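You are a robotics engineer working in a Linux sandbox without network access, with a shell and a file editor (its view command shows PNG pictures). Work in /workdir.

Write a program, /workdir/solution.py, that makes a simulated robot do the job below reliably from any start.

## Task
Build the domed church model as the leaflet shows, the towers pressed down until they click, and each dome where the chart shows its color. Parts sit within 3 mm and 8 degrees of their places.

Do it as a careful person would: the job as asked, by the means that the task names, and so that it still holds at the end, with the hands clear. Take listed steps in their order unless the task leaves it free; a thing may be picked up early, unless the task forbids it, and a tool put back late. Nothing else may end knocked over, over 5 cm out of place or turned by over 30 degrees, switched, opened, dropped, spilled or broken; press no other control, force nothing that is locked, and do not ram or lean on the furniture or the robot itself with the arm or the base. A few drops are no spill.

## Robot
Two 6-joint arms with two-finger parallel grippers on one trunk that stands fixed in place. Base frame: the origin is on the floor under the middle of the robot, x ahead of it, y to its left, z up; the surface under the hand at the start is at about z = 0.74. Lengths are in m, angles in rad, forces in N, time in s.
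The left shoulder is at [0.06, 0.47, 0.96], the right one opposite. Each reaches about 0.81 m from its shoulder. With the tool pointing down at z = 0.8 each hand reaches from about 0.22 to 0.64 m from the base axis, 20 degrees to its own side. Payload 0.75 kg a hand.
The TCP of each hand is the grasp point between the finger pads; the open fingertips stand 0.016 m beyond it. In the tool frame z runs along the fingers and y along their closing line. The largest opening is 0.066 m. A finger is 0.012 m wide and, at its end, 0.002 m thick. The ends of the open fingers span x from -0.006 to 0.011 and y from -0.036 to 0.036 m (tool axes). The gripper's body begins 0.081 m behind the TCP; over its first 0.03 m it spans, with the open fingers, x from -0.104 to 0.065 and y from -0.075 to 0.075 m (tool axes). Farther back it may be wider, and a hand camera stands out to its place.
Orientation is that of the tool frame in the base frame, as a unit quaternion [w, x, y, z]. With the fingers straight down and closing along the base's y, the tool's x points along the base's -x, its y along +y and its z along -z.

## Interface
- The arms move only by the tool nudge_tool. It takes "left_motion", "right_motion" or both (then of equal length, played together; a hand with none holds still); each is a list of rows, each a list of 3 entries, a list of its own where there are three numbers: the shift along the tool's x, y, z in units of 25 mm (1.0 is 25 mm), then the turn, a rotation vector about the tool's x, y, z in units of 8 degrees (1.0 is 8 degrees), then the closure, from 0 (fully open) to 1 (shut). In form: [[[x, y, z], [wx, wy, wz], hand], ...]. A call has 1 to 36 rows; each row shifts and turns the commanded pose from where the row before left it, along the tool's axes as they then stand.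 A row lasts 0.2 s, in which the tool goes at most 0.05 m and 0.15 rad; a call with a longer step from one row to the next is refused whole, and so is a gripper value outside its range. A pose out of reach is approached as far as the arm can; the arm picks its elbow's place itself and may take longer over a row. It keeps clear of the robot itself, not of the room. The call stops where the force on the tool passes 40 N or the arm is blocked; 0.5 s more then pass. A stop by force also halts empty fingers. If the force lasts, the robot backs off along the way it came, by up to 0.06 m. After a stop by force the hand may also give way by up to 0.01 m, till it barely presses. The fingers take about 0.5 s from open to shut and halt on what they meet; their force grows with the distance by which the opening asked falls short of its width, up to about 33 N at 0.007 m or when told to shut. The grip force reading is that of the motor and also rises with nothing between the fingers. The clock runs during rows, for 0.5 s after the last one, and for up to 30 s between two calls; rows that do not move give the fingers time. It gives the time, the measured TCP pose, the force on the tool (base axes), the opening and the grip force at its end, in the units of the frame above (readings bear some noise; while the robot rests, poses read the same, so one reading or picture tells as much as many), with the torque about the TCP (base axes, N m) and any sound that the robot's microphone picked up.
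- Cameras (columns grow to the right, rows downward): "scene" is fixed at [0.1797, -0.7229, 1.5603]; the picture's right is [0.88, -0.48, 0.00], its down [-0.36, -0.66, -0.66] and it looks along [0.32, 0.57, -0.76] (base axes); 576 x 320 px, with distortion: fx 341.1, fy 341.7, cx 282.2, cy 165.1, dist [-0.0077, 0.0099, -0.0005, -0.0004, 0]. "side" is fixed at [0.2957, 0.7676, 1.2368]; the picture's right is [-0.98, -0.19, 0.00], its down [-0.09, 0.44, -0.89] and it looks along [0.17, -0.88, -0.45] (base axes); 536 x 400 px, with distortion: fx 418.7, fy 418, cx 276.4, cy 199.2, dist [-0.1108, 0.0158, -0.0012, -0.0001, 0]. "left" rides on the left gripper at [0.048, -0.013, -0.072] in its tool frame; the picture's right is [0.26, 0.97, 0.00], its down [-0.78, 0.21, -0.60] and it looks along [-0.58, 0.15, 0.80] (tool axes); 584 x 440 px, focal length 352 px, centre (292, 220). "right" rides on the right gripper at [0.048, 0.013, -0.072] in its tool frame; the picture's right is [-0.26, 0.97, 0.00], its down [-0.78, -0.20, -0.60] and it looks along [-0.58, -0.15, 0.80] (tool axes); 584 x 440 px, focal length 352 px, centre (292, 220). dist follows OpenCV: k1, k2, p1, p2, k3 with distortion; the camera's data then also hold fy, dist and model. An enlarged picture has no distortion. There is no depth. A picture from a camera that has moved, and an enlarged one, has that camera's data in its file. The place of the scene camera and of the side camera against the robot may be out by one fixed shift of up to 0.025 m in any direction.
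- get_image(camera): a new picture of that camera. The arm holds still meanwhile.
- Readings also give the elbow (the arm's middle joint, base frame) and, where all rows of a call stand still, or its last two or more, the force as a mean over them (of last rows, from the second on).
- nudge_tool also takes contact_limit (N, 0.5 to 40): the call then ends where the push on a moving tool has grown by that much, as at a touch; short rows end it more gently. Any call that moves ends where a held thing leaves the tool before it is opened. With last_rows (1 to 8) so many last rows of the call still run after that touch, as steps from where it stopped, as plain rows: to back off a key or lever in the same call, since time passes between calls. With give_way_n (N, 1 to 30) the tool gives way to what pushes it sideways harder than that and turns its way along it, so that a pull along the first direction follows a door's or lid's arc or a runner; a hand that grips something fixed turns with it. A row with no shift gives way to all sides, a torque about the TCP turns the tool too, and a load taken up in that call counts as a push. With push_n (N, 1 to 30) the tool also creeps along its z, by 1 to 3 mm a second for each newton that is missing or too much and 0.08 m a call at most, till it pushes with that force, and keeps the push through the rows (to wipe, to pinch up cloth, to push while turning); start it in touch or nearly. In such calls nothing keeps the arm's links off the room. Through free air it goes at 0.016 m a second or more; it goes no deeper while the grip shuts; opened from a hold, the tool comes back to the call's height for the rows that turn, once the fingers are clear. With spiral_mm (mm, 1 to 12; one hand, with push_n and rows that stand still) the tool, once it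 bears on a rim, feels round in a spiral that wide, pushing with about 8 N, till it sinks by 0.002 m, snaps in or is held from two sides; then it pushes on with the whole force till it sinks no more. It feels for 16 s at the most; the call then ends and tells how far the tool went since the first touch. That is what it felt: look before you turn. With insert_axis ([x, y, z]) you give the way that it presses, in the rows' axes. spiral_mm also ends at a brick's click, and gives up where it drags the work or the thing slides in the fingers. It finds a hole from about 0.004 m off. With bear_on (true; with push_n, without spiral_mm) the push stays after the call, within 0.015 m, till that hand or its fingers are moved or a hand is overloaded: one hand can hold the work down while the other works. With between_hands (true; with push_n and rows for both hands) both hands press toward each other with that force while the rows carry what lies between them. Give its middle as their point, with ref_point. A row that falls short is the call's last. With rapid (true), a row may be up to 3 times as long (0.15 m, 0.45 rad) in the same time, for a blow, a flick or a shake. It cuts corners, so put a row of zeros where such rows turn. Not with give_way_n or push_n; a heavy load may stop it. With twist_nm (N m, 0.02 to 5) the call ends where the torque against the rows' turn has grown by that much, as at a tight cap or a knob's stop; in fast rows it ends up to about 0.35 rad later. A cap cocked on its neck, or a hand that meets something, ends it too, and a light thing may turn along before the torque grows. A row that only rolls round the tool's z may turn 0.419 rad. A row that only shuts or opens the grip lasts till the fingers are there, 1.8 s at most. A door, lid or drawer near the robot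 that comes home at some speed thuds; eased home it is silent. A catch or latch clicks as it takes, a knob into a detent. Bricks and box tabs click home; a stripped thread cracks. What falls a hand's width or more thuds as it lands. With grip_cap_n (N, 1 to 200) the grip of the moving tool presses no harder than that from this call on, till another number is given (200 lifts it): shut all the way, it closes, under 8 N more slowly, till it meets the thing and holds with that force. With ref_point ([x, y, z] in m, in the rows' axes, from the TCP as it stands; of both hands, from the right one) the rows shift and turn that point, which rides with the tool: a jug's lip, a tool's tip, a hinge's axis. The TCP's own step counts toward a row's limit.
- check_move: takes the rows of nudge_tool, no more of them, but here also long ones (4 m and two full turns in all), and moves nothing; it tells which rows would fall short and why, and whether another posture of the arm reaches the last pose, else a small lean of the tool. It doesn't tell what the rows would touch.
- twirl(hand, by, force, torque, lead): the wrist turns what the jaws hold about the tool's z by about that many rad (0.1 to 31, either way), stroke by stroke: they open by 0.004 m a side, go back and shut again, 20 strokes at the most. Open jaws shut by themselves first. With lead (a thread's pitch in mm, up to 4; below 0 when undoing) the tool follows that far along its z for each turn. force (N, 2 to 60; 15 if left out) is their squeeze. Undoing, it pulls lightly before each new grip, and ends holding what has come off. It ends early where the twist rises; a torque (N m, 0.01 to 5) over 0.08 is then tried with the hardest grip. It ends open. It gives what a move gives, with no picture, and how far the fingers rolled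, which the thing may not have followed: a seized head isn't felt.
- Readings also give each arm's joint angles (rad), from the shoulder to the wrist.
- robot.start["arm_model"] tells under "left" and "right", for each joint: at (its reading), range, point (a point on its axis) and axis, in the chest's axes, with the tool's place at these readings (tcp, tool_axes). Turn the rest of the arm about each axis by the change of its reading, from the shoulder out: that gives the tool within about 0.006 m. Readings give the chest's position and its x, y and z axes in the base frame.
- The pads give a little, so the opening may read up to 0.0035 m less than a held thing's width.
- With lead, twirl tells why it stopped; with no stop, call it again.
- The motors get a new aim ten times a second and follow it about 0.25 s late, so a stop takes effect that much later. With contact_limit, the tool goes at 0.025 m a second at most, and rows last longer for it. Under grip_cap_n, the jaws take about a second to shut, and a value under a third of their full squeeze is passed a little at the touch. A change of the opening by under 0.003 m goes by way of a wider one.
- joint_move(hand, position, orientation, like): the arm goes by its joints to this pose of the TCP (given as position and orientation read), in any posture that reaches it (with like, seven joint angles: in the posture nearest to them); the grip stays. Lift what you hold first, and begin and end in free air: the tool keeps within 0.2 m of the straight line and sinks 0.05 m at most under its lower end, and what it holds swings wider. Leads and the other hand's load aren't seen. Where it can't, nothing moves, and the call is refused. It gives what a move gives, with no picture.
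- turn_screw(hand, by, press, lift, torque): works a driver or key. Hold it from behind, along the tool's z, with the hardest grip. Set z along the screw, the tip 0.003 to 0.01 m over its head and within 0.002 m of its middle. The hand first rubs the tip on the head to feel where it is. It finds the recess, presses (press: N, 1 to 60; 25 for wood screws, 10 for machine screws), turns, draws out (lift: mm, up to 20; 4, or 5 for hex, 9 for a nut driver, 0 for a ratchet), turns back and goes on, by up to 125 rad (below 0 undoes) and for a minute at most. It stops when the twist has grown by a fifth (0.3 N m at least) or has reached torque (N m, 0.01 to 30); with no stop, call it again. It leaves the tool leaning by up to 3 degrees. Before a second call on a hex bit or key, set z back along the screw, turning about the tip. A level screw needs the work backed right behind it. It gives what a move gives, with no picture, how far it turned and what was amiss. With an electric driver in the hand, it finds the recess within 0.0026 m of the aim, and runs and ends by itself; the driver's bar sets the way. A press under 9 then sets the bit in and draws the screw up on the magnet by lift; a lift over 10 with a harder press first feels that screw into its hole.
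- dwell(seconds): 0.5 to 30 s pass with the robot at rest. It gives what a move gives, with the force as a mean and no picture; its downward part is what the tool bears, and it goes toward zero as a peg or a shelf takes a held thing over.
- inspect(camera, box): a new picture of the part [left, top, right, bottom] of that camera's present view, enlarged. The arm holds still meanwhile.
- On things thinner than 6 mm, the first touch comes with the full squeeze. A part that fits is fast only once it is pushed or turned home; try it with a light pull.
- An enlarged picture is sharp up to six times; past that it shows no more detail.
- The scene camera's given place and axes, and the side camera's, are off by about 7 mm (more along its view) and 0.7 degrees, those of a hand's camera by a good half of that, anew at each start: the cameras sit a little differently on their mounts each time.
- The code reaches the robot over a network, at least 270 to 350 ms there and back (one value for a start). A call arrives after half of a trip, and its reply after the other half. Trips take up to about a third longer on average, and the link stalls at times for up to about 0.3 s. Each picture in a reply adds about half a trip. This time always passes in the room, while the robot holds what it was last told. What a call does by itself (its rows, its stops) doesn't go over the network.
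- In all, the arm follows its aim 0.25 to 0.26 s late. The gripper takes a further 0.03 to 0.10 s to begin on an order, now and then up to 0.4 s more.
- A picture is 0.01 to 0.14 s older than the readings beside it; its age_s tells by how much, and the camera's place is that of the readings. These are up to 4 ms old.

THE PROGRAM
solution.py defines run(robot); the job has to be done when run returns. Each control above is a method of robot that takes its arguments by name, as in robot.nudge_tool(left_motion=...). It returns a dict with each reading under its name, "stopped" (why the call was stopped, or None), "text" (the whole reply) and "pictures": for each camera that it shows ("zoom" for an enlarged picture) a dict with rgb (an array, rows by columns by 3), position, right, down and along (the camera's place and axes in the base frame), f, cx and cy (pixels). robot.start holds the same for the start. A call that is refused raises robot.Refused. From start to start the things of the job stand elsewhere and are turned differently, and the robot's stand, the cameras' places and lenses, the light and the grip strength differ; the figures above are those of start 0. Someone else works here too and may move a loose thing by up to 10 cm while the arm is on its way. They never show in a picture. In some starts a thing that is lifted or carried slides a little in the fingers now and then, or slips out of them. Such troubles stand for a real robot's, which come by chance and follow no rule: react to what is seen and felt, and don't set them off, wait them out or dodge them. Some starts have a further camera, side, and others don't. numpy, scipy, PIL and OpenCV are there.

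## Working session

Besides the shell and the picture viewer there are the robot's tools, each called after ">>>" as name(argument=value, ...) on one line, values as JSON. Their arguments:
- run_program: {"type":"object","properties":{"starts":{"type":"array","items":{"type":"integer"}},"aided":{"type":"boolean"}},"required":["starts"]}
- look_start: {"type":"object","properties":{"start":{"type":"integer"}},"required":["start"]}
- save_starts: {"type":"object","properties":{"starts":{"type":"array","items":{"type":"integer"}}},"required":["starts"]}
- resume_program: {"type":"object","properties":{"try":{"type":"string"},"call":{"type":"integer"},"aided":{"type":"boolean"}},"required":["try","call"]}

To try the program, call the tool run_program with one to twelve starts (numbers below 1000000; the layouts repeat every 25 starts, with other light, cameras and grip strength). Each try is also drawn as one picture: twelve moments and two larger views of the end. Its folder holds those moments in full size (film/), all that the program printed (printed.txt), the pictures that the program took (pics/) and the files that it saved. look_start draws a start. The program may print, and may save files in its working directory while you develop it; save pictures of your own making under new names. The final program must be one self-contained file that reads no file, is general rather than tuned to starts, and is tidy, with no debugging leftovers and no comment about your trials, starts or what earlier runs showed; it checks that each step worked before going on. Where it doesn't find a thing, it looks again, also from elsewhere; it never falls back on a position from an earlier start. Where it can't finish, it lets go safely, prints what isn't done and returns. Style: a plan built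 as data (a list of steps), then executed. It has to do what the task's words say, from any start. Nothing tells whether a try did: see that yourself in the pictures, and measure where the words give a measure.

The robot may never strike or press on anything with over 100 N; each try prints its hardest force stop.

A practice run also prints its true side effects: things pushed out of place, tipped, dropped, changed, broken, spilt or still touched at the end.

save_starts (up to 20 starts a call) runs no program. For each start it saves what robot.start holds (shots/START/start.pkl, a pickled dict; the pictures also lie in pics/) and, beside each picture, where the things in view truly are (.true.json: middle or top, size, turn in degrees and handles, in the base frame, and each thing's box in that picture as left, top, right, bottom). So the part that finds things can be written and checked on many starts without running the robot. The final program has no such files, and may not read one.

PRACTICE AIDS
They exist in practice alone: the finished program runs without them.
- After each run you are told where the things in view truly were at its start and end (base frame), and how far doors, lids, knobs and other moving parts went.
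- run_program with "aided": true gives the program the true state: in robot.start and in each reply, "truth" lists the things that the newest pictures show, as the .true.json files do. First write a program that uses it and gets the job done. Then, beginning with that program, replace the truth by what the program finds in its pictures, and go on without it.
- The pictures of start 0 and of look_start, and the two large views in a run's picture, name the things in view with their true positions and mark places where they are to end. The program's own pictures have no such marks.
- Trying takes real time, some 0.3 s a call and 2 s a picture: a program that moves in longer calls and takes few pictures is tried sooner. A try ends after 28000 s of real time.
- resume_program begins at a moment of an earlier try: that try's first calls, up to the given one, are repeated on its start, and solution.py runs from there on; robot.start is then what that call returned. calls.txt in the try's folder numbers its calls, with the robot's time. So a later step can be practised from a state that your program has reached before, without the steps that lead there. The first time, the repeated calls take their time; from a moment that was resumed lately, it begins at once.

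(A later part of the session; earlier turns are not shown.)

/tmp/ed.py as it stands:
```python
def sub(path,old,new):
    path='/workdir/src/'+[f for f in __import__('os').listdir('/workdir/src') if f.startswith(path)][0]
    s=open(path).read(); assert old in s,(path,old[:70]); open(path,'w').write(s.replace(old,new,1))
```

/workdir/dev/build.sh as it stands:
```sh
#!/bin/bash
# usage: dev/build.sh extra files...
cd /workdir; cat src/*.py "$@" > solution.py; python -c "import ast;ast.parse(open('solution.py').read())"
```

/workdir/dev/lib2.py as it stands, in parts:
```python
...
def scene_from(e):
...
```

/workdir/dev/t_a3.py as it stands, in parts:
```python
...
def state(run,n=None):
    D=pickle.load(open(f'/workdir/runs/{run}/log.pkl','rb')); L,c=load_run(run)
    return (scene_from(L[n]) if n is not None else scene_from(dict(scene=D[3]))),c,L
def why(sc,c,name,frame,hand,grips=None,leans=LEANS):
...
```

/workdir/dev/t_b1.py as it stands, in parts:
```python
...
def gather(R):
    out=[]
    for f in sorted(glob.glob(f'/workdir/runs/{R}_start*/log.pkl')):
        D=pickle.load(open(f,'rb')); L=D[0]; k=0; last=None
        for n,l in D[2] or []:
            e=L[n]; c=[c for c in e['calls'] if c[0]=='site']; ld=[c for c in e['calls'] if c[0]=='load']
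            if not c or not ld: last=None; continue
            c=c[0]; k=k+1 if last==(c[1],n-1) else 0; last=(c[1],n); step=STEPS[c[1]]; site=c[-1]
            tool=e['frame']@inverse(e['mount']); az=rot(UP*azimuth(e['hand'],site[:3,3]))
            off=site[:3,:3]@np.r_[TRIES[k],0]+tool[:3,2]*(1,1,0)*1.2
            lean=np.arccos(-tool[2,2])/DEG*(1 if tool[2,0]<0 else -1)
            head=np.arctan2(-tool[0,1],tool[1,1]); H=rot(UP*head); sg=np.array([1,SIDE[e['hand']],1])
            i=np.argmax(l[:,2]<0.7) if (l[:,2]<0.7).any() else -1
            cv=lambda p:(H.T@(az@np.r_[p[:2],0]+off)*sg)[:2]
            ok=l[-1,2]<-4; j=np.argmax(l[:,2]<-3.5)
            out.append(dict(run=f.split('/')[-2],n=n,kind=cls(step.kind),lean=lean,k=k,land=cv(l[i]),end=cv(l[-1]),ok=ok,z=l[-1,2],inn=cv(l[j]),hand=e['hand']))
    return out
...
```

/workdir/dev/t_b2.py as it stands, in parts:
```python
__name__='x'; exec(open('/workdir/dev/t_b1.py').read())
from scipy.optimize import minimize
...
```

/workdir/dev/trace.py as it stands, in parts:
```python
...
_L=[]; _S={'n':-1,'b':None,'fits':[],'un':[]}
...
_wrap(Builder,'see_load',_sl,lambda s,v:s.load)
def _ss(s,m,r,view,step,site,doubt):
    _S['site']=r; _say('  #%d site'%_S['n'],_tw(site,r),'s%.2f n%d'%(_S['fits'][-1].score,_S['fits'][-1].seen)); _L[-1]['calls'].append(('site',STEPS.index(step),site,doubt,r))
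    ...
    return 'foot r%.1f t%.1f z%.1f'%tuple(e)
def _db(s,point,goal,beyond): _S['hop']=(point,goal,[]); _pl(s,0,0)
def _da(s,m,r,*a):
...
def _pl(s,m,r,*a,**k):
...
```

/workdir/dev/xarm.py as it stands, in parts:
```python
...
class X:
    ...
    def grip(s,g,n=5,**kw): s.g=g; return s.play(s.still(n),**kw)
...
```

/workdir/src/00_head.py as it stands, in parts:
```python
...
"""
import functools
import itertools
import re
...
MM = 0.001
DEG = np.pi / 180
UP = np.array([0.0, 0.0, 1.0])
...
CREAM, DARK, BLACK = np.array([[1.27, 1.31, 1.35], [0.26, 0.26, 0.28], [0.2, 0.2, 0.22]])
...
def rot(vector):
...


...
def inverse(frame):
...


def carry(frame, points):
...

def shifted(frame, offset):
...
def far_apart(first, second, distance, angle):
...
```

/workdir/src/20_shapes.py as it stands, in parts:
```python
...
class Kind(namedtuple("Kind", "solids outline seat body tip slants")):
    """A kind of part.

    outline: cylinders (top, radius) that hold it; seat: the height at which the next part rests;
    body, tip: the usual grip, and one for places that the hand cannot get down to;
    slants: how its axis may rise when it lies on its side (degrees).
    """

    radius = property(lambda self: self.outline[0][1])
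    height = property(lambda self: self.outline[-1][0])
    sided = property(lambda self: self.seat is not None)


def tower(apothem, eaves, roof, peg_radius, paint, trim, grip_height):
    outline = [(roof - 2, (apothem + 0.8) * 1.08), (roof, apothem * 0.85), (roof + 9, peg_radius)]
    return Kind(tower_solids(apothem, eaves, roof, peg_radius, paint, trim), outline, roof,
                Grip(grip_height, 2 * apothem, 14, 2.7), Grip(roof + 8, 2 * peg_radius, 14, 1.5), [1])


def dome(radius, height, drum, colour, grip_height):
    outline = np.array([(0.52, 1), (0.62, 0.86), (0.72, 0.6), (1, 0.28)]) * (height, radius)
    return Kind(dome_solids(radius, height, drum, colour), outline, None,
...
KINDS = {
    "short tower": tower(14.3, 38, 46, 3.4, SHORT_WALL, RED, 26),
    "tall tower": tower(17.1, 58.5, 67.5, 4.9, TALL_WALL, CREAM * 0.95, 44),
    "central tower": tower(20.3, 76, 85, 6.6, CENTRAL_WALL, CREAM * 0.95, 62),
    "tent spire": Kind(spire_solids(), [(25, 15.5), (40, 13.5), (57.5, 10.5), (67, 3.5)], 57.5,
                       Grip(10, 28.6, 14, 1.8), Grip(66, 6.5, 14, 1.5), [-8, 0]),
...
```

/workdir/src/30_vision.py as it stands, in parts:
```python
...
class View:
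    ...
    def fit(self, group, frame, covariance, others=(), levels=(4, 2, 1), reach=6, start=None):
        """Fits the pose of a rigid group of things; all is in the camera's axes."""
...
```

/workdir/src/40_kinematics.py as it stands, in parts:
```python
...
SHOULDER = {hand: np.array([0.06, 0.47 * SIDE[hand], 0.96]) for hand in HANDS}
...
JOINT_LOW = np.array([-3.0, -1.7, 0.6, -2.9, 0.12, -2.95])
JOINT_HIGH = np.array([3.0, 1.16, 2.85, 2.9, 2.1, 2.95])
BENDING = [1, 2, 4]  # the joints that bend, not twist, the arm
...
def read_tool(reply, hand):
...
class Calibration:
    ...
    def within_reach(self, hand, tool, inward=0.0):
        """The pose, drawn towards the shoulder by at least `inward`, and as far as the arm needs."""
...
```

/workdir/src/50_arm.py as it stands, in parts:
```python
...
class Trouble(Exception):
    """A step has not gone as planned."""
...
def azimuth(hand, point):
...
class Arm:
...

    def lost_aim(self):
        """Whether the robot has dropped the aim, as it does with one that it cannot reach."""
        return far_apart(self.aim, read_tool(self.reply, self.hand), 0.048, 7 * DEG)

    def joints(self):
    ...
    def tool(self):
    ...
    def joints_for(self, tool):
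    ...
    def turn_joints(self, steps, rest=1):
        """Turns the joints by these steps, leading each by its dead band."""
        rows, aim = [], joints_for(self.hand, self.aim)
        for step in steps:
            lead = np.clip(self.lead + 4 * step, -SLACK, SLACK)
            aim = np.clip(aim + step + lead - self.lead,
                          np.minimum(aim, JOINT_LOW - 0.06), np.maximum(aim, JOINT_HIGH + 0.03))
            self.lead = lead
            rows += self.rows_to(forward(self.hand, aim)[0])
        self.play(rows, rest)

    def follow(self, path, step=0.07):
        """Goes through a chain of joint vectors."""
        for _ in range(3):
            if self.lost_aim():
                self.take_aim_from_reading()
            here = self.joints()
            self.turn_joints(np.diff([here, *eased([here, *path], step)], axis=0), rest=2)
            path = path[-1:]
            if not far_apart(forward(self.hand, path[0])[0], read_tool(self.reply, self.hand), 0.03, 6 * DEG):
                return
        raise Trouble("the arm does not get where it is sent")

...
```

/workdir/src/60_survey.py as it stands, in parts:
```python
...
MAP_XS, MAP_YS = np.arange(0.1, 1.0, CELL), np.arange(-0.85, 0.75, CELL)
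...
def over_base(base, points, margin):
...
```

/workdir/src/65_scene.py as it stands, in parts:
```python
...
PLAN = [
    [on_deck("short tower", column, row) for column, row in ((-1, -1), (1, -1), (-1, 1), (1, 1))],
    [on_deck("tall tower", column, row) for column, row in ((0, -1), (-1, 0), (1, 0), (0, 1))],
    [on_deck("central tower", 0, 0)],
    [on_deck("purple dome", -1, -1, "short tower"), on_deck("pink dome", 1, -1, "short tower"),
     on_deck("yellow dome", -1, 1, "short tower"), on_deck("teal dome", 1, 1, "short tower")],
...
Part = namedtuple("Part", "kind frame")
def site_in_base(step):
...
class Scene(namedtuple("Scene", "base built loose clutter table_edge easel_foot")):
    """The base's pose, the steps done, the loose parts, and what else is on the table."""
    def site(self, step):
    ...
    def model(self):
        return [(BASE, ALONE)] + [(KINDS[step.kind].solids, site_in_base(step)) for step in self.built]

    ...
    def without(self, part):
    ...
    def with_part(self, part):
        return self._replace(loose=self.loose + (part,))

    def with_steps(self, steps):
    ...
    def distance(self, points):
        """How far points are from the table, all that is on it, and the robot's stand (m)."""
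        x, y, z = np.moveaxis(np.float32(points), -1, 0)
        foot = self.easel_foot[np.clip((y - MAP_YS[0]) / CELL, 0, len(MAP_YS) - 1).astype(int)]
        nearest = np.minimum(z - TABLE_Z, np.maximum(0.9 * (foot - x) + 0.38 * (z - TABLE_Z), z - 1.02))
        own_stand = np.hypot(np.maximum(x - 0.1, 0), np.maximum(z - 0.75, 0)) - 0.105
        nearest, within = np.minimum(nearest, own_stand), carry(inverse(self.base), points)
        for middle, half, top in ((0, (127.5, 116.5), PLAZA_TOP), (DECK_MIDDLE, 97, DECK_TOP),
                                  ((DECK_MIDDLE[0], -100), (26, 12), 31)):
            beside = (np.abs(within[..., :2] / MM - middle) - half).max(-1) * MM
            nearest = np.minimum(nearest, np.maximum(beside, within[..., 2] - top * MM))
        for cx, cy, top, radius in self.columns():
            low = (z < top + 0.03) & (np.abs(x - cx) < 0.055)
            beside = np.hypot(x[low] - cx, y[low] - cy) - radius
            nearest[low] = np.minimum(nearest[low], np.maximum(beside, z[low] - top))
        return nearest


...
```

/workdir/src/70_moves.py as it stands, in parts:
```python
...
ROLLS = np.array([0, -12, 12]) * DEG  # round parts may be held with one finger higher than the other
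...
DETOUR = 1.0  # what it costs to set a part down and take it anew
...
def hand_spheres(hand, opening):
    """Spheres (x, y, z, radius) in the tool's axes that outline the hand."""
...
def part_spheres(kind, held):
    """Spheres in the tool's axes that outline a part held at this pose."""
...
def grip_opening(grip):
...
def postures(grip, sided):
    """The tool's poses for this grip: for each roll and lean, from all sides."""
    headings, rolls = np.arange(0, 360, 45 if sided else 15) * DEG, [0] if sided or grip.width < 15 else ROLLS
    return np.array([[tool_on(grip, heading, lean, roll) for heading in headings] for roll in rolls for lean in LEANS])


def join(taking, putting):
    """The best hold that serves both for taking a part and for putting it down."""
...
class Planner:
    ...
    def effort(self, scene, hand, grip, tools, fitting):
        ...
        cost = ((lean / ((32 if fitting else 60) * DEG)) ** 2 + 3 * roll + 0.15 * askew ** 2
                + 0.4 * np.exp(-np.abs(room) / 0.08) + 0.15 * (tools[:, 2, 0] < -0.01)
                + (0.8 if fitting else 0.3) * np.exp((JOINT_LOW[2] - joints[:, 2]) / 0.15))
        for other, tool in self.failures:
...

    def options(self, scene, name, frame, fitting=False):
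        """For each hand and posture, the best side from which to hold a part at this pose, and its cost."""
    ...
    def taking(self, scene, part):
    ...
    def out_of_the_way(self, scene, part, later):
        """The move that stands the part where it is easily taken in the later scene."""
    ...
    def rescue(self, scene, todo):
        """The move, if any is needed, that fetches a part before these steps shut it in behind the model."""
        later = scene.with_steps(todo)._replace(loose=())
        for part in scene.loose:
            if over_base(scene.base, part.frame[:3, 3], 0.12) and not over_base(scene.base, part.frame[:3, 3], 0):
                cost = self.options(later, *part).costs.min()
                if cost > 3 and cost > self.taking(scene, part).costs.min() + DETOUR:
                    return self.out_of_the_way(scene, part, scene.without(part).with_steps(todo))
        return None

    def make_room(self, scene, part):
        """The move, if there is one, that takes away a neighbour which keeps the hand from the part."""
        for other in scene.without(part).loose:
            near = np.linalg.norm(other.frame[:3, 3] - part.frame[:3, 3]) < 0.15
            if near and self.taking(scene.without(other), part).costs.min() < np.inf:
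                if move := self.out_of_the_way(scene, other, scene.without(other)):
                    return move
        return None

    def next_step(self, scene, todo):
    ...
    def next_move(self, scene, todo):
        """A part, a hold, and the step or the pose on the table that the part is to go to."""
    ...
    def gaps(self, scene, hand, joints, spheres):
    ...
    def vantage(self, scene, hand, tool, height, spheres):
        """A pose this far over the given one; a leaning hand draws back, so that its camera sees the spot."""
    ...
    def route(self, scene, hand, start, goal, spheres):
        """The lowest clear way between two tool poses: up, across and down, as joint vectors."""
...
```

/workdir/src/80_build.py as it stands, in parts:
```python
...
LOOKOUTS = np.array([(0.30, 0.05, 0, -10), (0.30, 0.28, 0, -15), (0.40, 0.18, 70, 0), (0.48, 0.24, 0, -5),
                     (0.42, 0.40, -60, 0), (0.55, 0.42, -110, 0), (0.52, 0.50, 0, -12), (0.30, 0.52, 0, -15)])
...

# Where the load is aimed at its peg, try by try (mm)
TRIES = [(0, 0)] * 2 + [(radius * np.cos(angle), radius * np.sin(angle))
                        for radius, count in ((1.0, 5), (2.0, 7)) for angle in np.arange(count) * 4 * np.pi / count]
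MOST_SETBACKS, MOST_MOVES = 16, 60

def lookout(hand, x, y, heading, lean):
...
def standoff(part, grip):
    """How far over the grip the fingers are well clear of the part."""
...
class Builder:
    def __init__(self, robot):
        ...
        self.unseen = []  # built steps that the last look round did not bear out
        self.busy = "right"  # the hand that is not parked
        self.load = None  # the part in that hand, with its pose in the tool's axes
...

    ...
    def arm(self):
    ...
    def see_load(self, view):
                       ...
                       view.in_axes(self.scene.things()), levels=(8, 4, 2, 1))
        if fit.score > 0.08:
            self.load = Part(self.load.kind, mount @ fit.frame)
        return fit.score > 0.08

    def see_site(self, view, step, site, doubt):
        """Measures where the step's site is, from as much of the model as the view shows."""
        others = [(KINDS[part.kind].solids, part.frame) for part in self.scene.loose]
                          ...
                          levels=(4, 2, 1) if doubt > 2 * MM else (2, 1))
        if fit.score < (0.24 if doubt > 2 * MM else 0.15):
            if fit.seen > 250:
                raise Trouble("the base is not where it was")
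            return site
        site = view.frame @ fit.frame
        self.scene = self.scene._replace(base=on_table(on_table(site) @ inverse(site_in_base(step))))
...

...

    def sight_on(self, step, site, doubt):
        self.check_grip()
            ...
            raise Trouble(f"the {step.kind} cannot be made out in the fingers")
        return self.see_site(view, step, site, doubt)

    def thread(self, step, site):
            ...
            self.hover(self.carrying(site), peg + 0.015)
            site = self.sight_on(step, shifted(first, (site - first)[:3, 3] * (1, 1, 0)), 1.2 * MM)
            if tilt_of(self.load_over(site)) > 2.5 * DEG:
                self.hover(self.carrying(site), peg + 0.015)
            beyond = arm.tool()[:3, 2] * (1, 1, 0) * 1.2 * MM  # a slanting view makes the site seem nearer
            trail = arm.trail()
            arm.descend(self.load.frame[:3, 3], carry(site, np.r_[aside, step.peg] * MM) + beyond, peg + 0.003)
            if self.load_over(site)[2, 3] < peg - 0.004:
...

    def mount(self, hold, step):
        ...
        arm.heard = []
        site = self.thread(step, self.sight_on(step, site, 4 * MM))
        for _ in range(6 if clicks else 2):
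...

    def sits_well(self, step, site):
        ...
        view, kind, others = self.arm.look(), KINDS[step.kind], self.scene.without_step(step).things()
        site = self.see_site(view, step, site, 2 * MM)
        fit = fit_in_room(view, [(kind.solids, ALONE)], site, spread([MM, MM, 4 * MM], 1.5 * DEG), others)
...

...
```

View /workdir/pics/m.png

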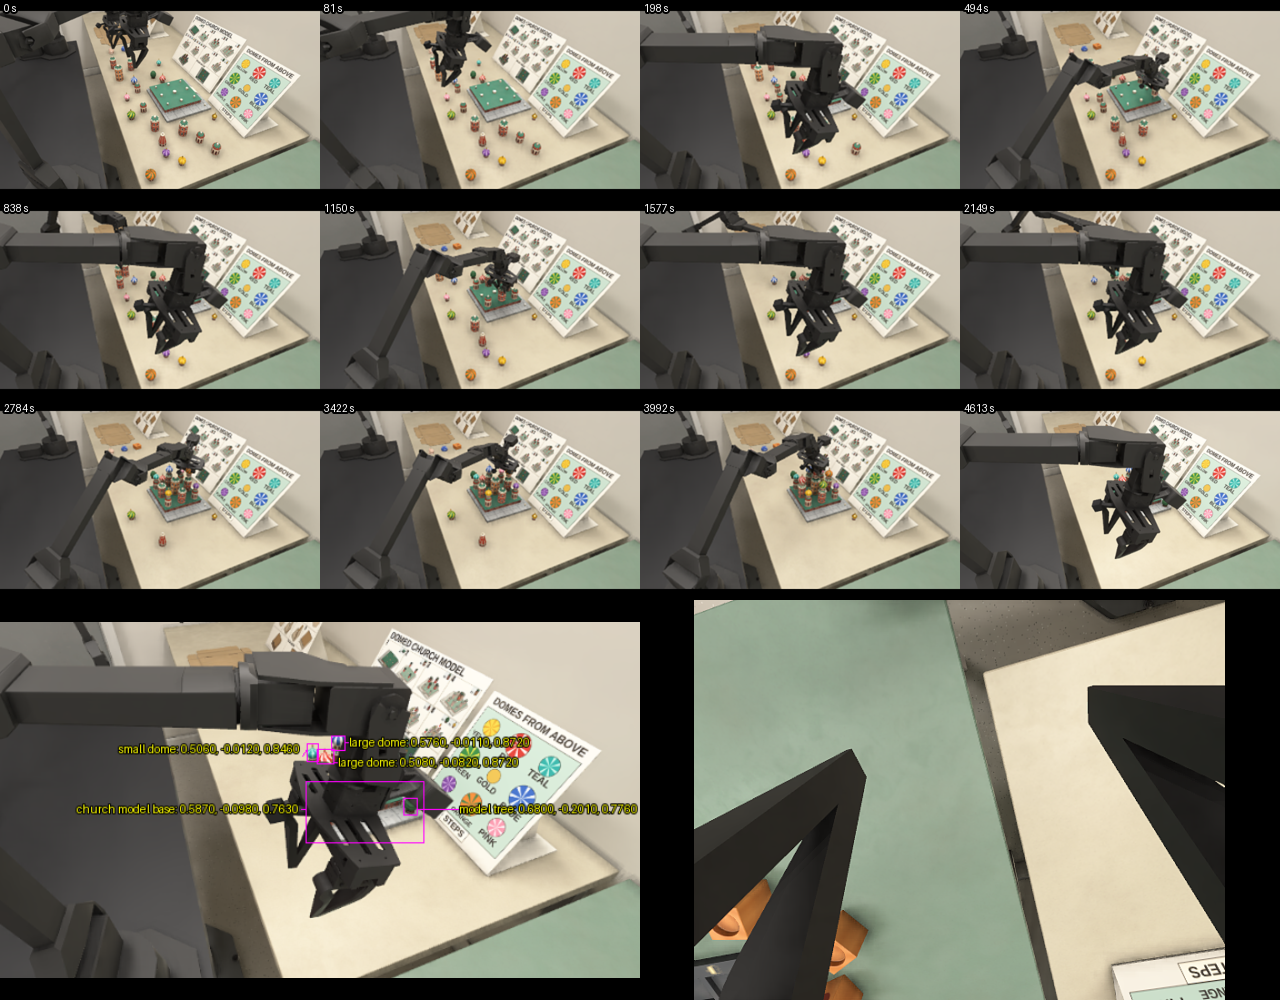

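```bash
cd /workdir; cp -r src src_old4; python - <<'E'
exec(open('/tmp/ed.py').read())
# 1 aim
sub('50','''    def lost_aim(self):
        """Whether the robot has dropped the aim, as it does with one that it cannot reach."""
        return far_apart(self.aim, read_tool(self.reply, self.hand), 0.048, 7 * DEG)
''','''    def lost_aim(self, bend=np.inf):
        """Whether the robot has dropped the aim, as it does with one that it cannot reach."""
        return (far_apart(self.aim, read_tool(self.reply, self.hand), 0.048, 7 * DEG)
                or np.abs(joints_for(self.hand, self.aim) - self.joints())[BENDING].max() > bend)
''')
sub('50','''        for _ in range(3):
            if self.lost_aim():
''','''        for attempt in range(3):
            if attempt or self.lost_aim(0.06):
''')
# 2 limits
sub('40','JOINT_HIGH = np.array([3.0, 1.16, 2.85,','JOINT_HIGH = np.array([3.0, 1.185, 2.75,')
sub('50','np.maximum(aim, JOINT_HIGH + 0.03))','np.maximum(aim, JOINT_HIGH + 0.025))')
sub('70','''+ 0.4 * np.exp(-np.abs(room) / 0.08) + 0.15 * (tools[:, 2, 0] < -0.01)''','''+ 0.4 * np.exp(-np.abs(room) / 0.1) + 1.5 * np.exp(-np.abs(room) / 0.015)
                + 0.15 * (tools[:, 2, 0] < -0.01)''')
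sub('65','''        nearest, within = np.minimum(nearest, own_stand), carry(inverse(self.base), points)
''','''        own_shoulders = np.maximum(np.hypot(x - SHOULDER["left"][0], np.abs(y) - SHOULDER["left"][1]) - 0.09, z - 1.02)
        nearest, within = np.min([nearest, own_stand, own_shoulders], 0), carry(inverse(self.base), points)
''')
# 3 easel
sub('65','''        return self._replace(loose=self.loose + (part,))
''','''        x, y = part.frame[:2, 3]
        foot = np.maximum(self.easel_foot, (np.abs(MAP_YS - y) < 0.025) * (x + 0.025))
        return self._replace(loose=self.loose + (part,), easel_foot=foot)
''')
# 4 tip headings
sub('70','''    headings, rolls = np.arange(0, 360, 45 if sided else 15) * DEG, [0] if sided or grip.width < 15 else ROLLS
''','''    slim = grip.width < 15
    headings, rolls = np.arange(0, 360, 45 if sided and not slim else 15) * DEG, [0] if sided or slim else ROLLS
''')
# 5 rescue
sub('70','''        later = scene.with_steps(todo)._replace(loose=())
        for part in scene.loose:
            if over_base(scene.base, part.frame[:3, 3], 0.12) and not over_base(scene.base, part.frame[:3, 3], 0):
                cost = self.options(later, *part).costs.min()
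                if cost > 3 and cost > self.taking(scene, part).costs.min() + DETOUR:
                    return self.out_of_the_way(scene, part, scene.without(part).with_steps(todo))
        return None
''','''        alone = scene._replace(loose=())
        for part in scene.loose:
            if over_base(scene.base, part.frame[:3, 3], 0.14) and not over_base(scene.base, part.frame[:3, 3], 0):
                later = self.options(alone.with_steps(todo), *part).costs.min()
                if later > 3 and later > self.options(alone, *part).costs.min() + DETOUR:
                    if self.taking(scene, part).costs.min() + DETOUR >= later:
                        move = self.make_room(scene, part, later - DETOUR)
                    else:
                        move = self.out_of_the_way(scene, part, scene.without(part).with_steps(todo))
                    if move:
                        return move
        return None
''')
sub('70','''    def make_room(self, scene, part):
        """The move, if there is one, that takes away a neighbour which keeps the hand from the part."""
        for other in scene.without(part).loose:
            near = np.linalg.norm(other.frame[:3, 3] - part.frame[:3, 3]) < 0.15
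            if near and self.taking(scene.without(other), part).costs.min() < np.inf:
                if move := self.out_of_the_way(scene, other, scene.without(other)):
                    return move
        return None
''','''    def make_room(self, scene, part, cost=np.inf):
        """The move, if there is one, that takes away a neighbour which makes taking the part cost so much."""
        near = [other for other in scene.without(part).loose
                if np.linalg.norm(other.frame[:3, 3] - part.frame[:3, 3]) < 0.17]
        for count in (1, 2):
            for group in itertools.combinations(near, count):
                if self.taking(functools.reduce(Scene.without, group, scene), part).costs.min() < cost:
                    for other in group:
                        if move := self.out_of_the_way(scene, other, scene.without(other)):
                            return move
        return None
''')
# 6 plain domes, site, load
sub('20','''    sided = property(lambda self: self.seat is not None)
''','''    sided = property(lambda self: self.seat is not None)

    @property
    def plain(self):
        """The solids without the marks that depend on how a round part is turned."""
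        solids = [copy.copy(solid) for solid in self.solids]
        for solid in solids:
            if callable(solid.paint) and not self.sided:
                solid.paint = CREAM * 0.6
        return solids
''')
sub('00','import functools\n','import copy\nimport functools\n')
sub('65','[(KINDS[step.kind].solids, site_in_base(step)) for step in self.built]','[(KINDS[step.kind].plain, site_in_base(step)) for step in self.built]')
sub('80','''    def see_site(self, view, step, site, doubt):
        """Measures where the step's site is, from as much of the model as the view shows."""''','''    def see_site(self, view, step, site, doubt, least):
        """Measures where the step's site is, from as much of the model as the view shows.

        A fit with less than the least score calls for a look round, but only once for each step.
        """''')
sub('80','''        if fit.score < (0.24 if doubt > 2 * MM else 0.15):
            if fit.seen > 250:
                raise Trouble("the base is not where it was")
            return site
''','''        if fit.score < least and fit.seen > 250 and step not in self.doubted:
            self.doubted.append(step)
            raise Trouble("the base is not where it was")
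        if fit.score < 0.15:
            return site
''')
sub('80','''        self.busy = "right"''','''        self.doubted = []  # steps whose sites have once seemed to be gone
        self.busy = "right"''')
sub('80','''    def sight_on(self, step, site, doubt):''','''    def sight_on(self, step, site, doubt, least):''')
sub('80','return self.see_site(view, step, site, doubt)','return self.see_site(view, step, site, doubt, least)')
sub('80','* (1, 1, 0)), 1.2 * MM)','* (1, 1, 0)), 1.2 * MM, 0.15)')
sub('80','self.sight_on(step, site, 4 * MM))','self.sight_on(step, site, 4 * MM, 0.24))')
sub('80','self.see_site(view, step, site, 2 * MM)','self.see_site(view, step, site, 2 * MM, 0)')
sub('80','''        if fit.score > 0.08:
            self.load = Part(self.load.kind, mount @ fit.frame)
        return fit.score > 0.08''','''        if fit.score > 0.04:
            self.load = Part(self.load.kind, mount @ fit.frame)
        return fit.score > 0.04''')
# 7 thread
sub('80','''# Where the load is aimed at its peg, try by try (mm)
TRIES = [(0, 0)] * 2 + [(radius * np.cos(angle), radius * np.sin(angle))
                        for radius, count in ((1.0, 5), (2.0, 7)) for angle in np.arange(count) * 4 * np.pi / count]
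''','''# Where the load is aimed at its peg, try by try: away from the shoulder, and across (mm)
TRIES = [(0, 0), (0, 0), (-1, 0), (1, 0), (0, 0.8), (0, -0.8), (-1.8, 0), (1.8, 0),
         (-1, 1), (-1, -1), (1, 1), (1, -1), (-2.8, 0), (2.8, 0)]
''')
sub('80','''            beyond = arm.tool()[:3, 2] * (1, 1, 0) * 1.2 * MM  # a slanting view makes the site seem nearer
''','''            drift = arm.tool()[:3, 2] * (1, 1, 0) * 1.3  # a leaning hand gives way outwards as the part lands
            miss = rot(UP * azimuth(self.busy, site[:3, 3])) @ np.r_[aside, 0] - drift
''')
sub('80','carry(site, np.r_[aside, step.peg] * MM) + beyond, peg + 0.003)','carry(site, UP * peg) + miss * MM, peg + 0.003)')
s=open('dev/trace.py').read()
s=s.replace("def _ss(s,m,r,view,step,site,doubt):","def _ss(s,m,r,view,step,site,doubt,least):")
s=s.replace("def _db(s,point,goal,beyond): _S['hop']=(point,goal,[]); _pl(s,0,0)","def _db(s,point,goal,beyond): _S['hop']=(point,goal,[]); _L[-1]['goal']=goal; _pl(s,0,0)")
open('dev/trace.py','w').write(s)
s=open('dev/t_b1.py').read()
s=s.replace("*(1,1,0)*1.2\n","*(1,1,0)*1.2\n            if 'goal' in e: off=(e['goal']-carry(site,UP*step.peg*MM))/MM\n")
open('dev/t_b1.py','w').write(s)
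E
cat > dev/t_a6.py <<'E'
__name__='x'; exec(open('/workdir/dev/t_a3.py').read())
def lean_roll(T): return '%.0f/%.0f'%(np.arccos(-T[2,2])/DEG*(1 if T[2,0]<0 else -1),np.arcsin(T[2,1])/DEG)
def sim(sc,c,tag):
    P=Planner(c); txt=[]; t=time.process_time(); k=0
    sc=functools.reduce(Scene.with_part,sc.loose,sc._replace(loose=()))
    try:
        for stage in PLAN:
            while todo:=[s for s in stage if s not in sc.built]:
                m=P.next_move(sc,todo); k+=1; assert k<40; h=m.hold; step=isinstance(m.goal,Step)
                a=m.part.frame@h.take; b=(sc.site(m.goal) if step else m.goal)@h.put; s2=sc.without(m.part); K=KINDS[m.part.kind]
                S=hand_spheres(h.hand,grip_opening(h.grip)); g=[P.gaps(s2,h.hand,c.joints_for(h.hand,T[None]),S)[0]/MM for T in (a,b)]
                va=P.vantage(s2,h.hand,a,standoff(m.part,h.grip),S); P.route(sc,h.hand,lookout(h.hand,*LOOKOUTS[-1]),va,S)
                SL=np.vstack([hand_spheres(h.hand,h.grip.width*MM),part_spheres(K,inverse(h.take))]); vb=P.vantage(s2,h.hand,b,.052,SL); P.route(s2,h.hand,c.within_reach(h.hand,shifted(a,UP*.03)),vb,SL)
                if h.cost>3.5 or h.grip is K.tip or min(g)<6 or abs(a[2,1])>.05: txt.append('%s%s%s %s %s gaps %.0f,%.0f c%.1f'%(m.part.kind[:5],'' if step else '>T',' TIP'*(h.grip is K.tip),h.hand[0],lean_roll(a),*g,h.cost))
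                sc=s2.with_steps([m.goal]) if step else s2.with_part(Part(m.part.kind,m.goal))
    except Trouble as e: txt.append('TROUBLE '+str(e))
    print(tag,'moves',k,'%.0fs'%(time.process_time()-t),'; '.join(txt),flush=True)
if sys.argv[1:]:
  for a in sys.argv[1:]:
    run,n=a.split(':'); sc,c,L=state(run,int(n)); sim(sc,c,a)
E
(python dev/t_a6.py 037_start24:16 038_start12:33 > /tmp/a.txt 2>&1 &); python dev/t_a6.py 038_start20:16 037_start9:16; sleep 30; cat /tmp/a.txt
```

```text
038_start20:16 moves 26 54s short r 55/0 gaps 8,14 c6.9; pink  l 55/0 gaps 13,7 c5.6; tent  r 25/0 gaps 5,5 c3.9; tree r 35/0 gaps 19,5 c3.4
037_start9:16 moves 0 1s TROUBLE a short tower is not in sight
037_start24:16 moves 2 9s yello>T TIP r 45/0 gaps 9,22 c4.3; TROUBLE a short tower is not in sight
038_start12:33 moves 28 63s short>T TIP r 50/0 gaps 11,28 c4.3; short>T TIP r 45/0 gaps 8,13 c4.5
```

```bash
cd /workdir; python - <<'E'
s=open('dev/t_a3.py').read()
s=s.replace("    return (scene_from(L[n]) if","    if n is not None and L[n]['calls'] and L[n]['calls'][0][0]=='part': return scene_from(L[n]).with_part(Part(*L[n]['calls'][0][1])),c,L\n    return (scene_from(L[n]) if")
open('dev/t_a3.py','w').write(s)
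E
(python dev/t_a6.py 037_start24:16 037_start12:16 037_start13:16 037_start0:16 037_start10:16 > /tmp/a.txt 2>&1 &); python dev/t_a6.py 037_start9:16 037_start18:16 037_start21:16 037_start4:16 037_start20:16; sleep 45; cat /tmp/a.txt
```

```text
037_start9:16 moves 26 53s short>T TIP l 35/0 gaps 18,34 c3.2; tall  r 45/0 gaps 38,16 c3.6; tent  r 30/0 gaps 4,4 c4.5; tree l 56/-12 gaps 14,3 c8.1
037_start18:16 moves 22 45s tent  r 15/0 gaps 5,5 c3.1; tree l 41/-12 gaps 14,5 c5.8
037_start21:16 moves 26 48s tall >T TIP r 55/0 gaps 21,36 c4.4; tent  r 15/0 gaps 5,5 c2.9
037_start4:16 moves 23 59s tall >T TIP r 50/0 gaps 14,40 c4.2; tent  r 30/0 gaps 4,4 c4.6
037_start20:16 moves 27 54s short r 55/0 gaps 19,14 c5.7; pink  l 55/0 gaps 13,7 c5.6; tent  r 25/0 gaps 5,5 c3.9; tree r 35/0 gaps 19,5 c3.4
037_start24:16 moves 28 83s yello>T TIP r 45/0 gaps 9,22 c4.3; short>T TIP l 50/0 gaps 23,12 c4.4; yello l 45/0 gaps 11,11 c3.8; tent  r 15/0 gaps 5,5 c3.0
037_start12:16 moves 28 64s short>T TIP r 45/0 gaps 8,22 c4.4
037_start13:16 moves 23 66s blue >T TIP r 45/0 gaps 16,22 c3.9; tall  l 50/0 gaps 16,13 c4.8
037_start0:16 moves 25 66s tall >T TIP l 40/0 gaps 19,30 c3.7; green>T TIP r 30/0 gaps 8,29 c4.1
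```

```bash
cd /workdir; cat /tmp/a.txt | tail -1; dev/build.sh dev/trace.py
```

```text
037_start0:16 moves 25 66s tall >T TIP l 40/0 gaps 19,30 c3.7; green>T TIP r 30/0 gaps 8,29 c4.1
```

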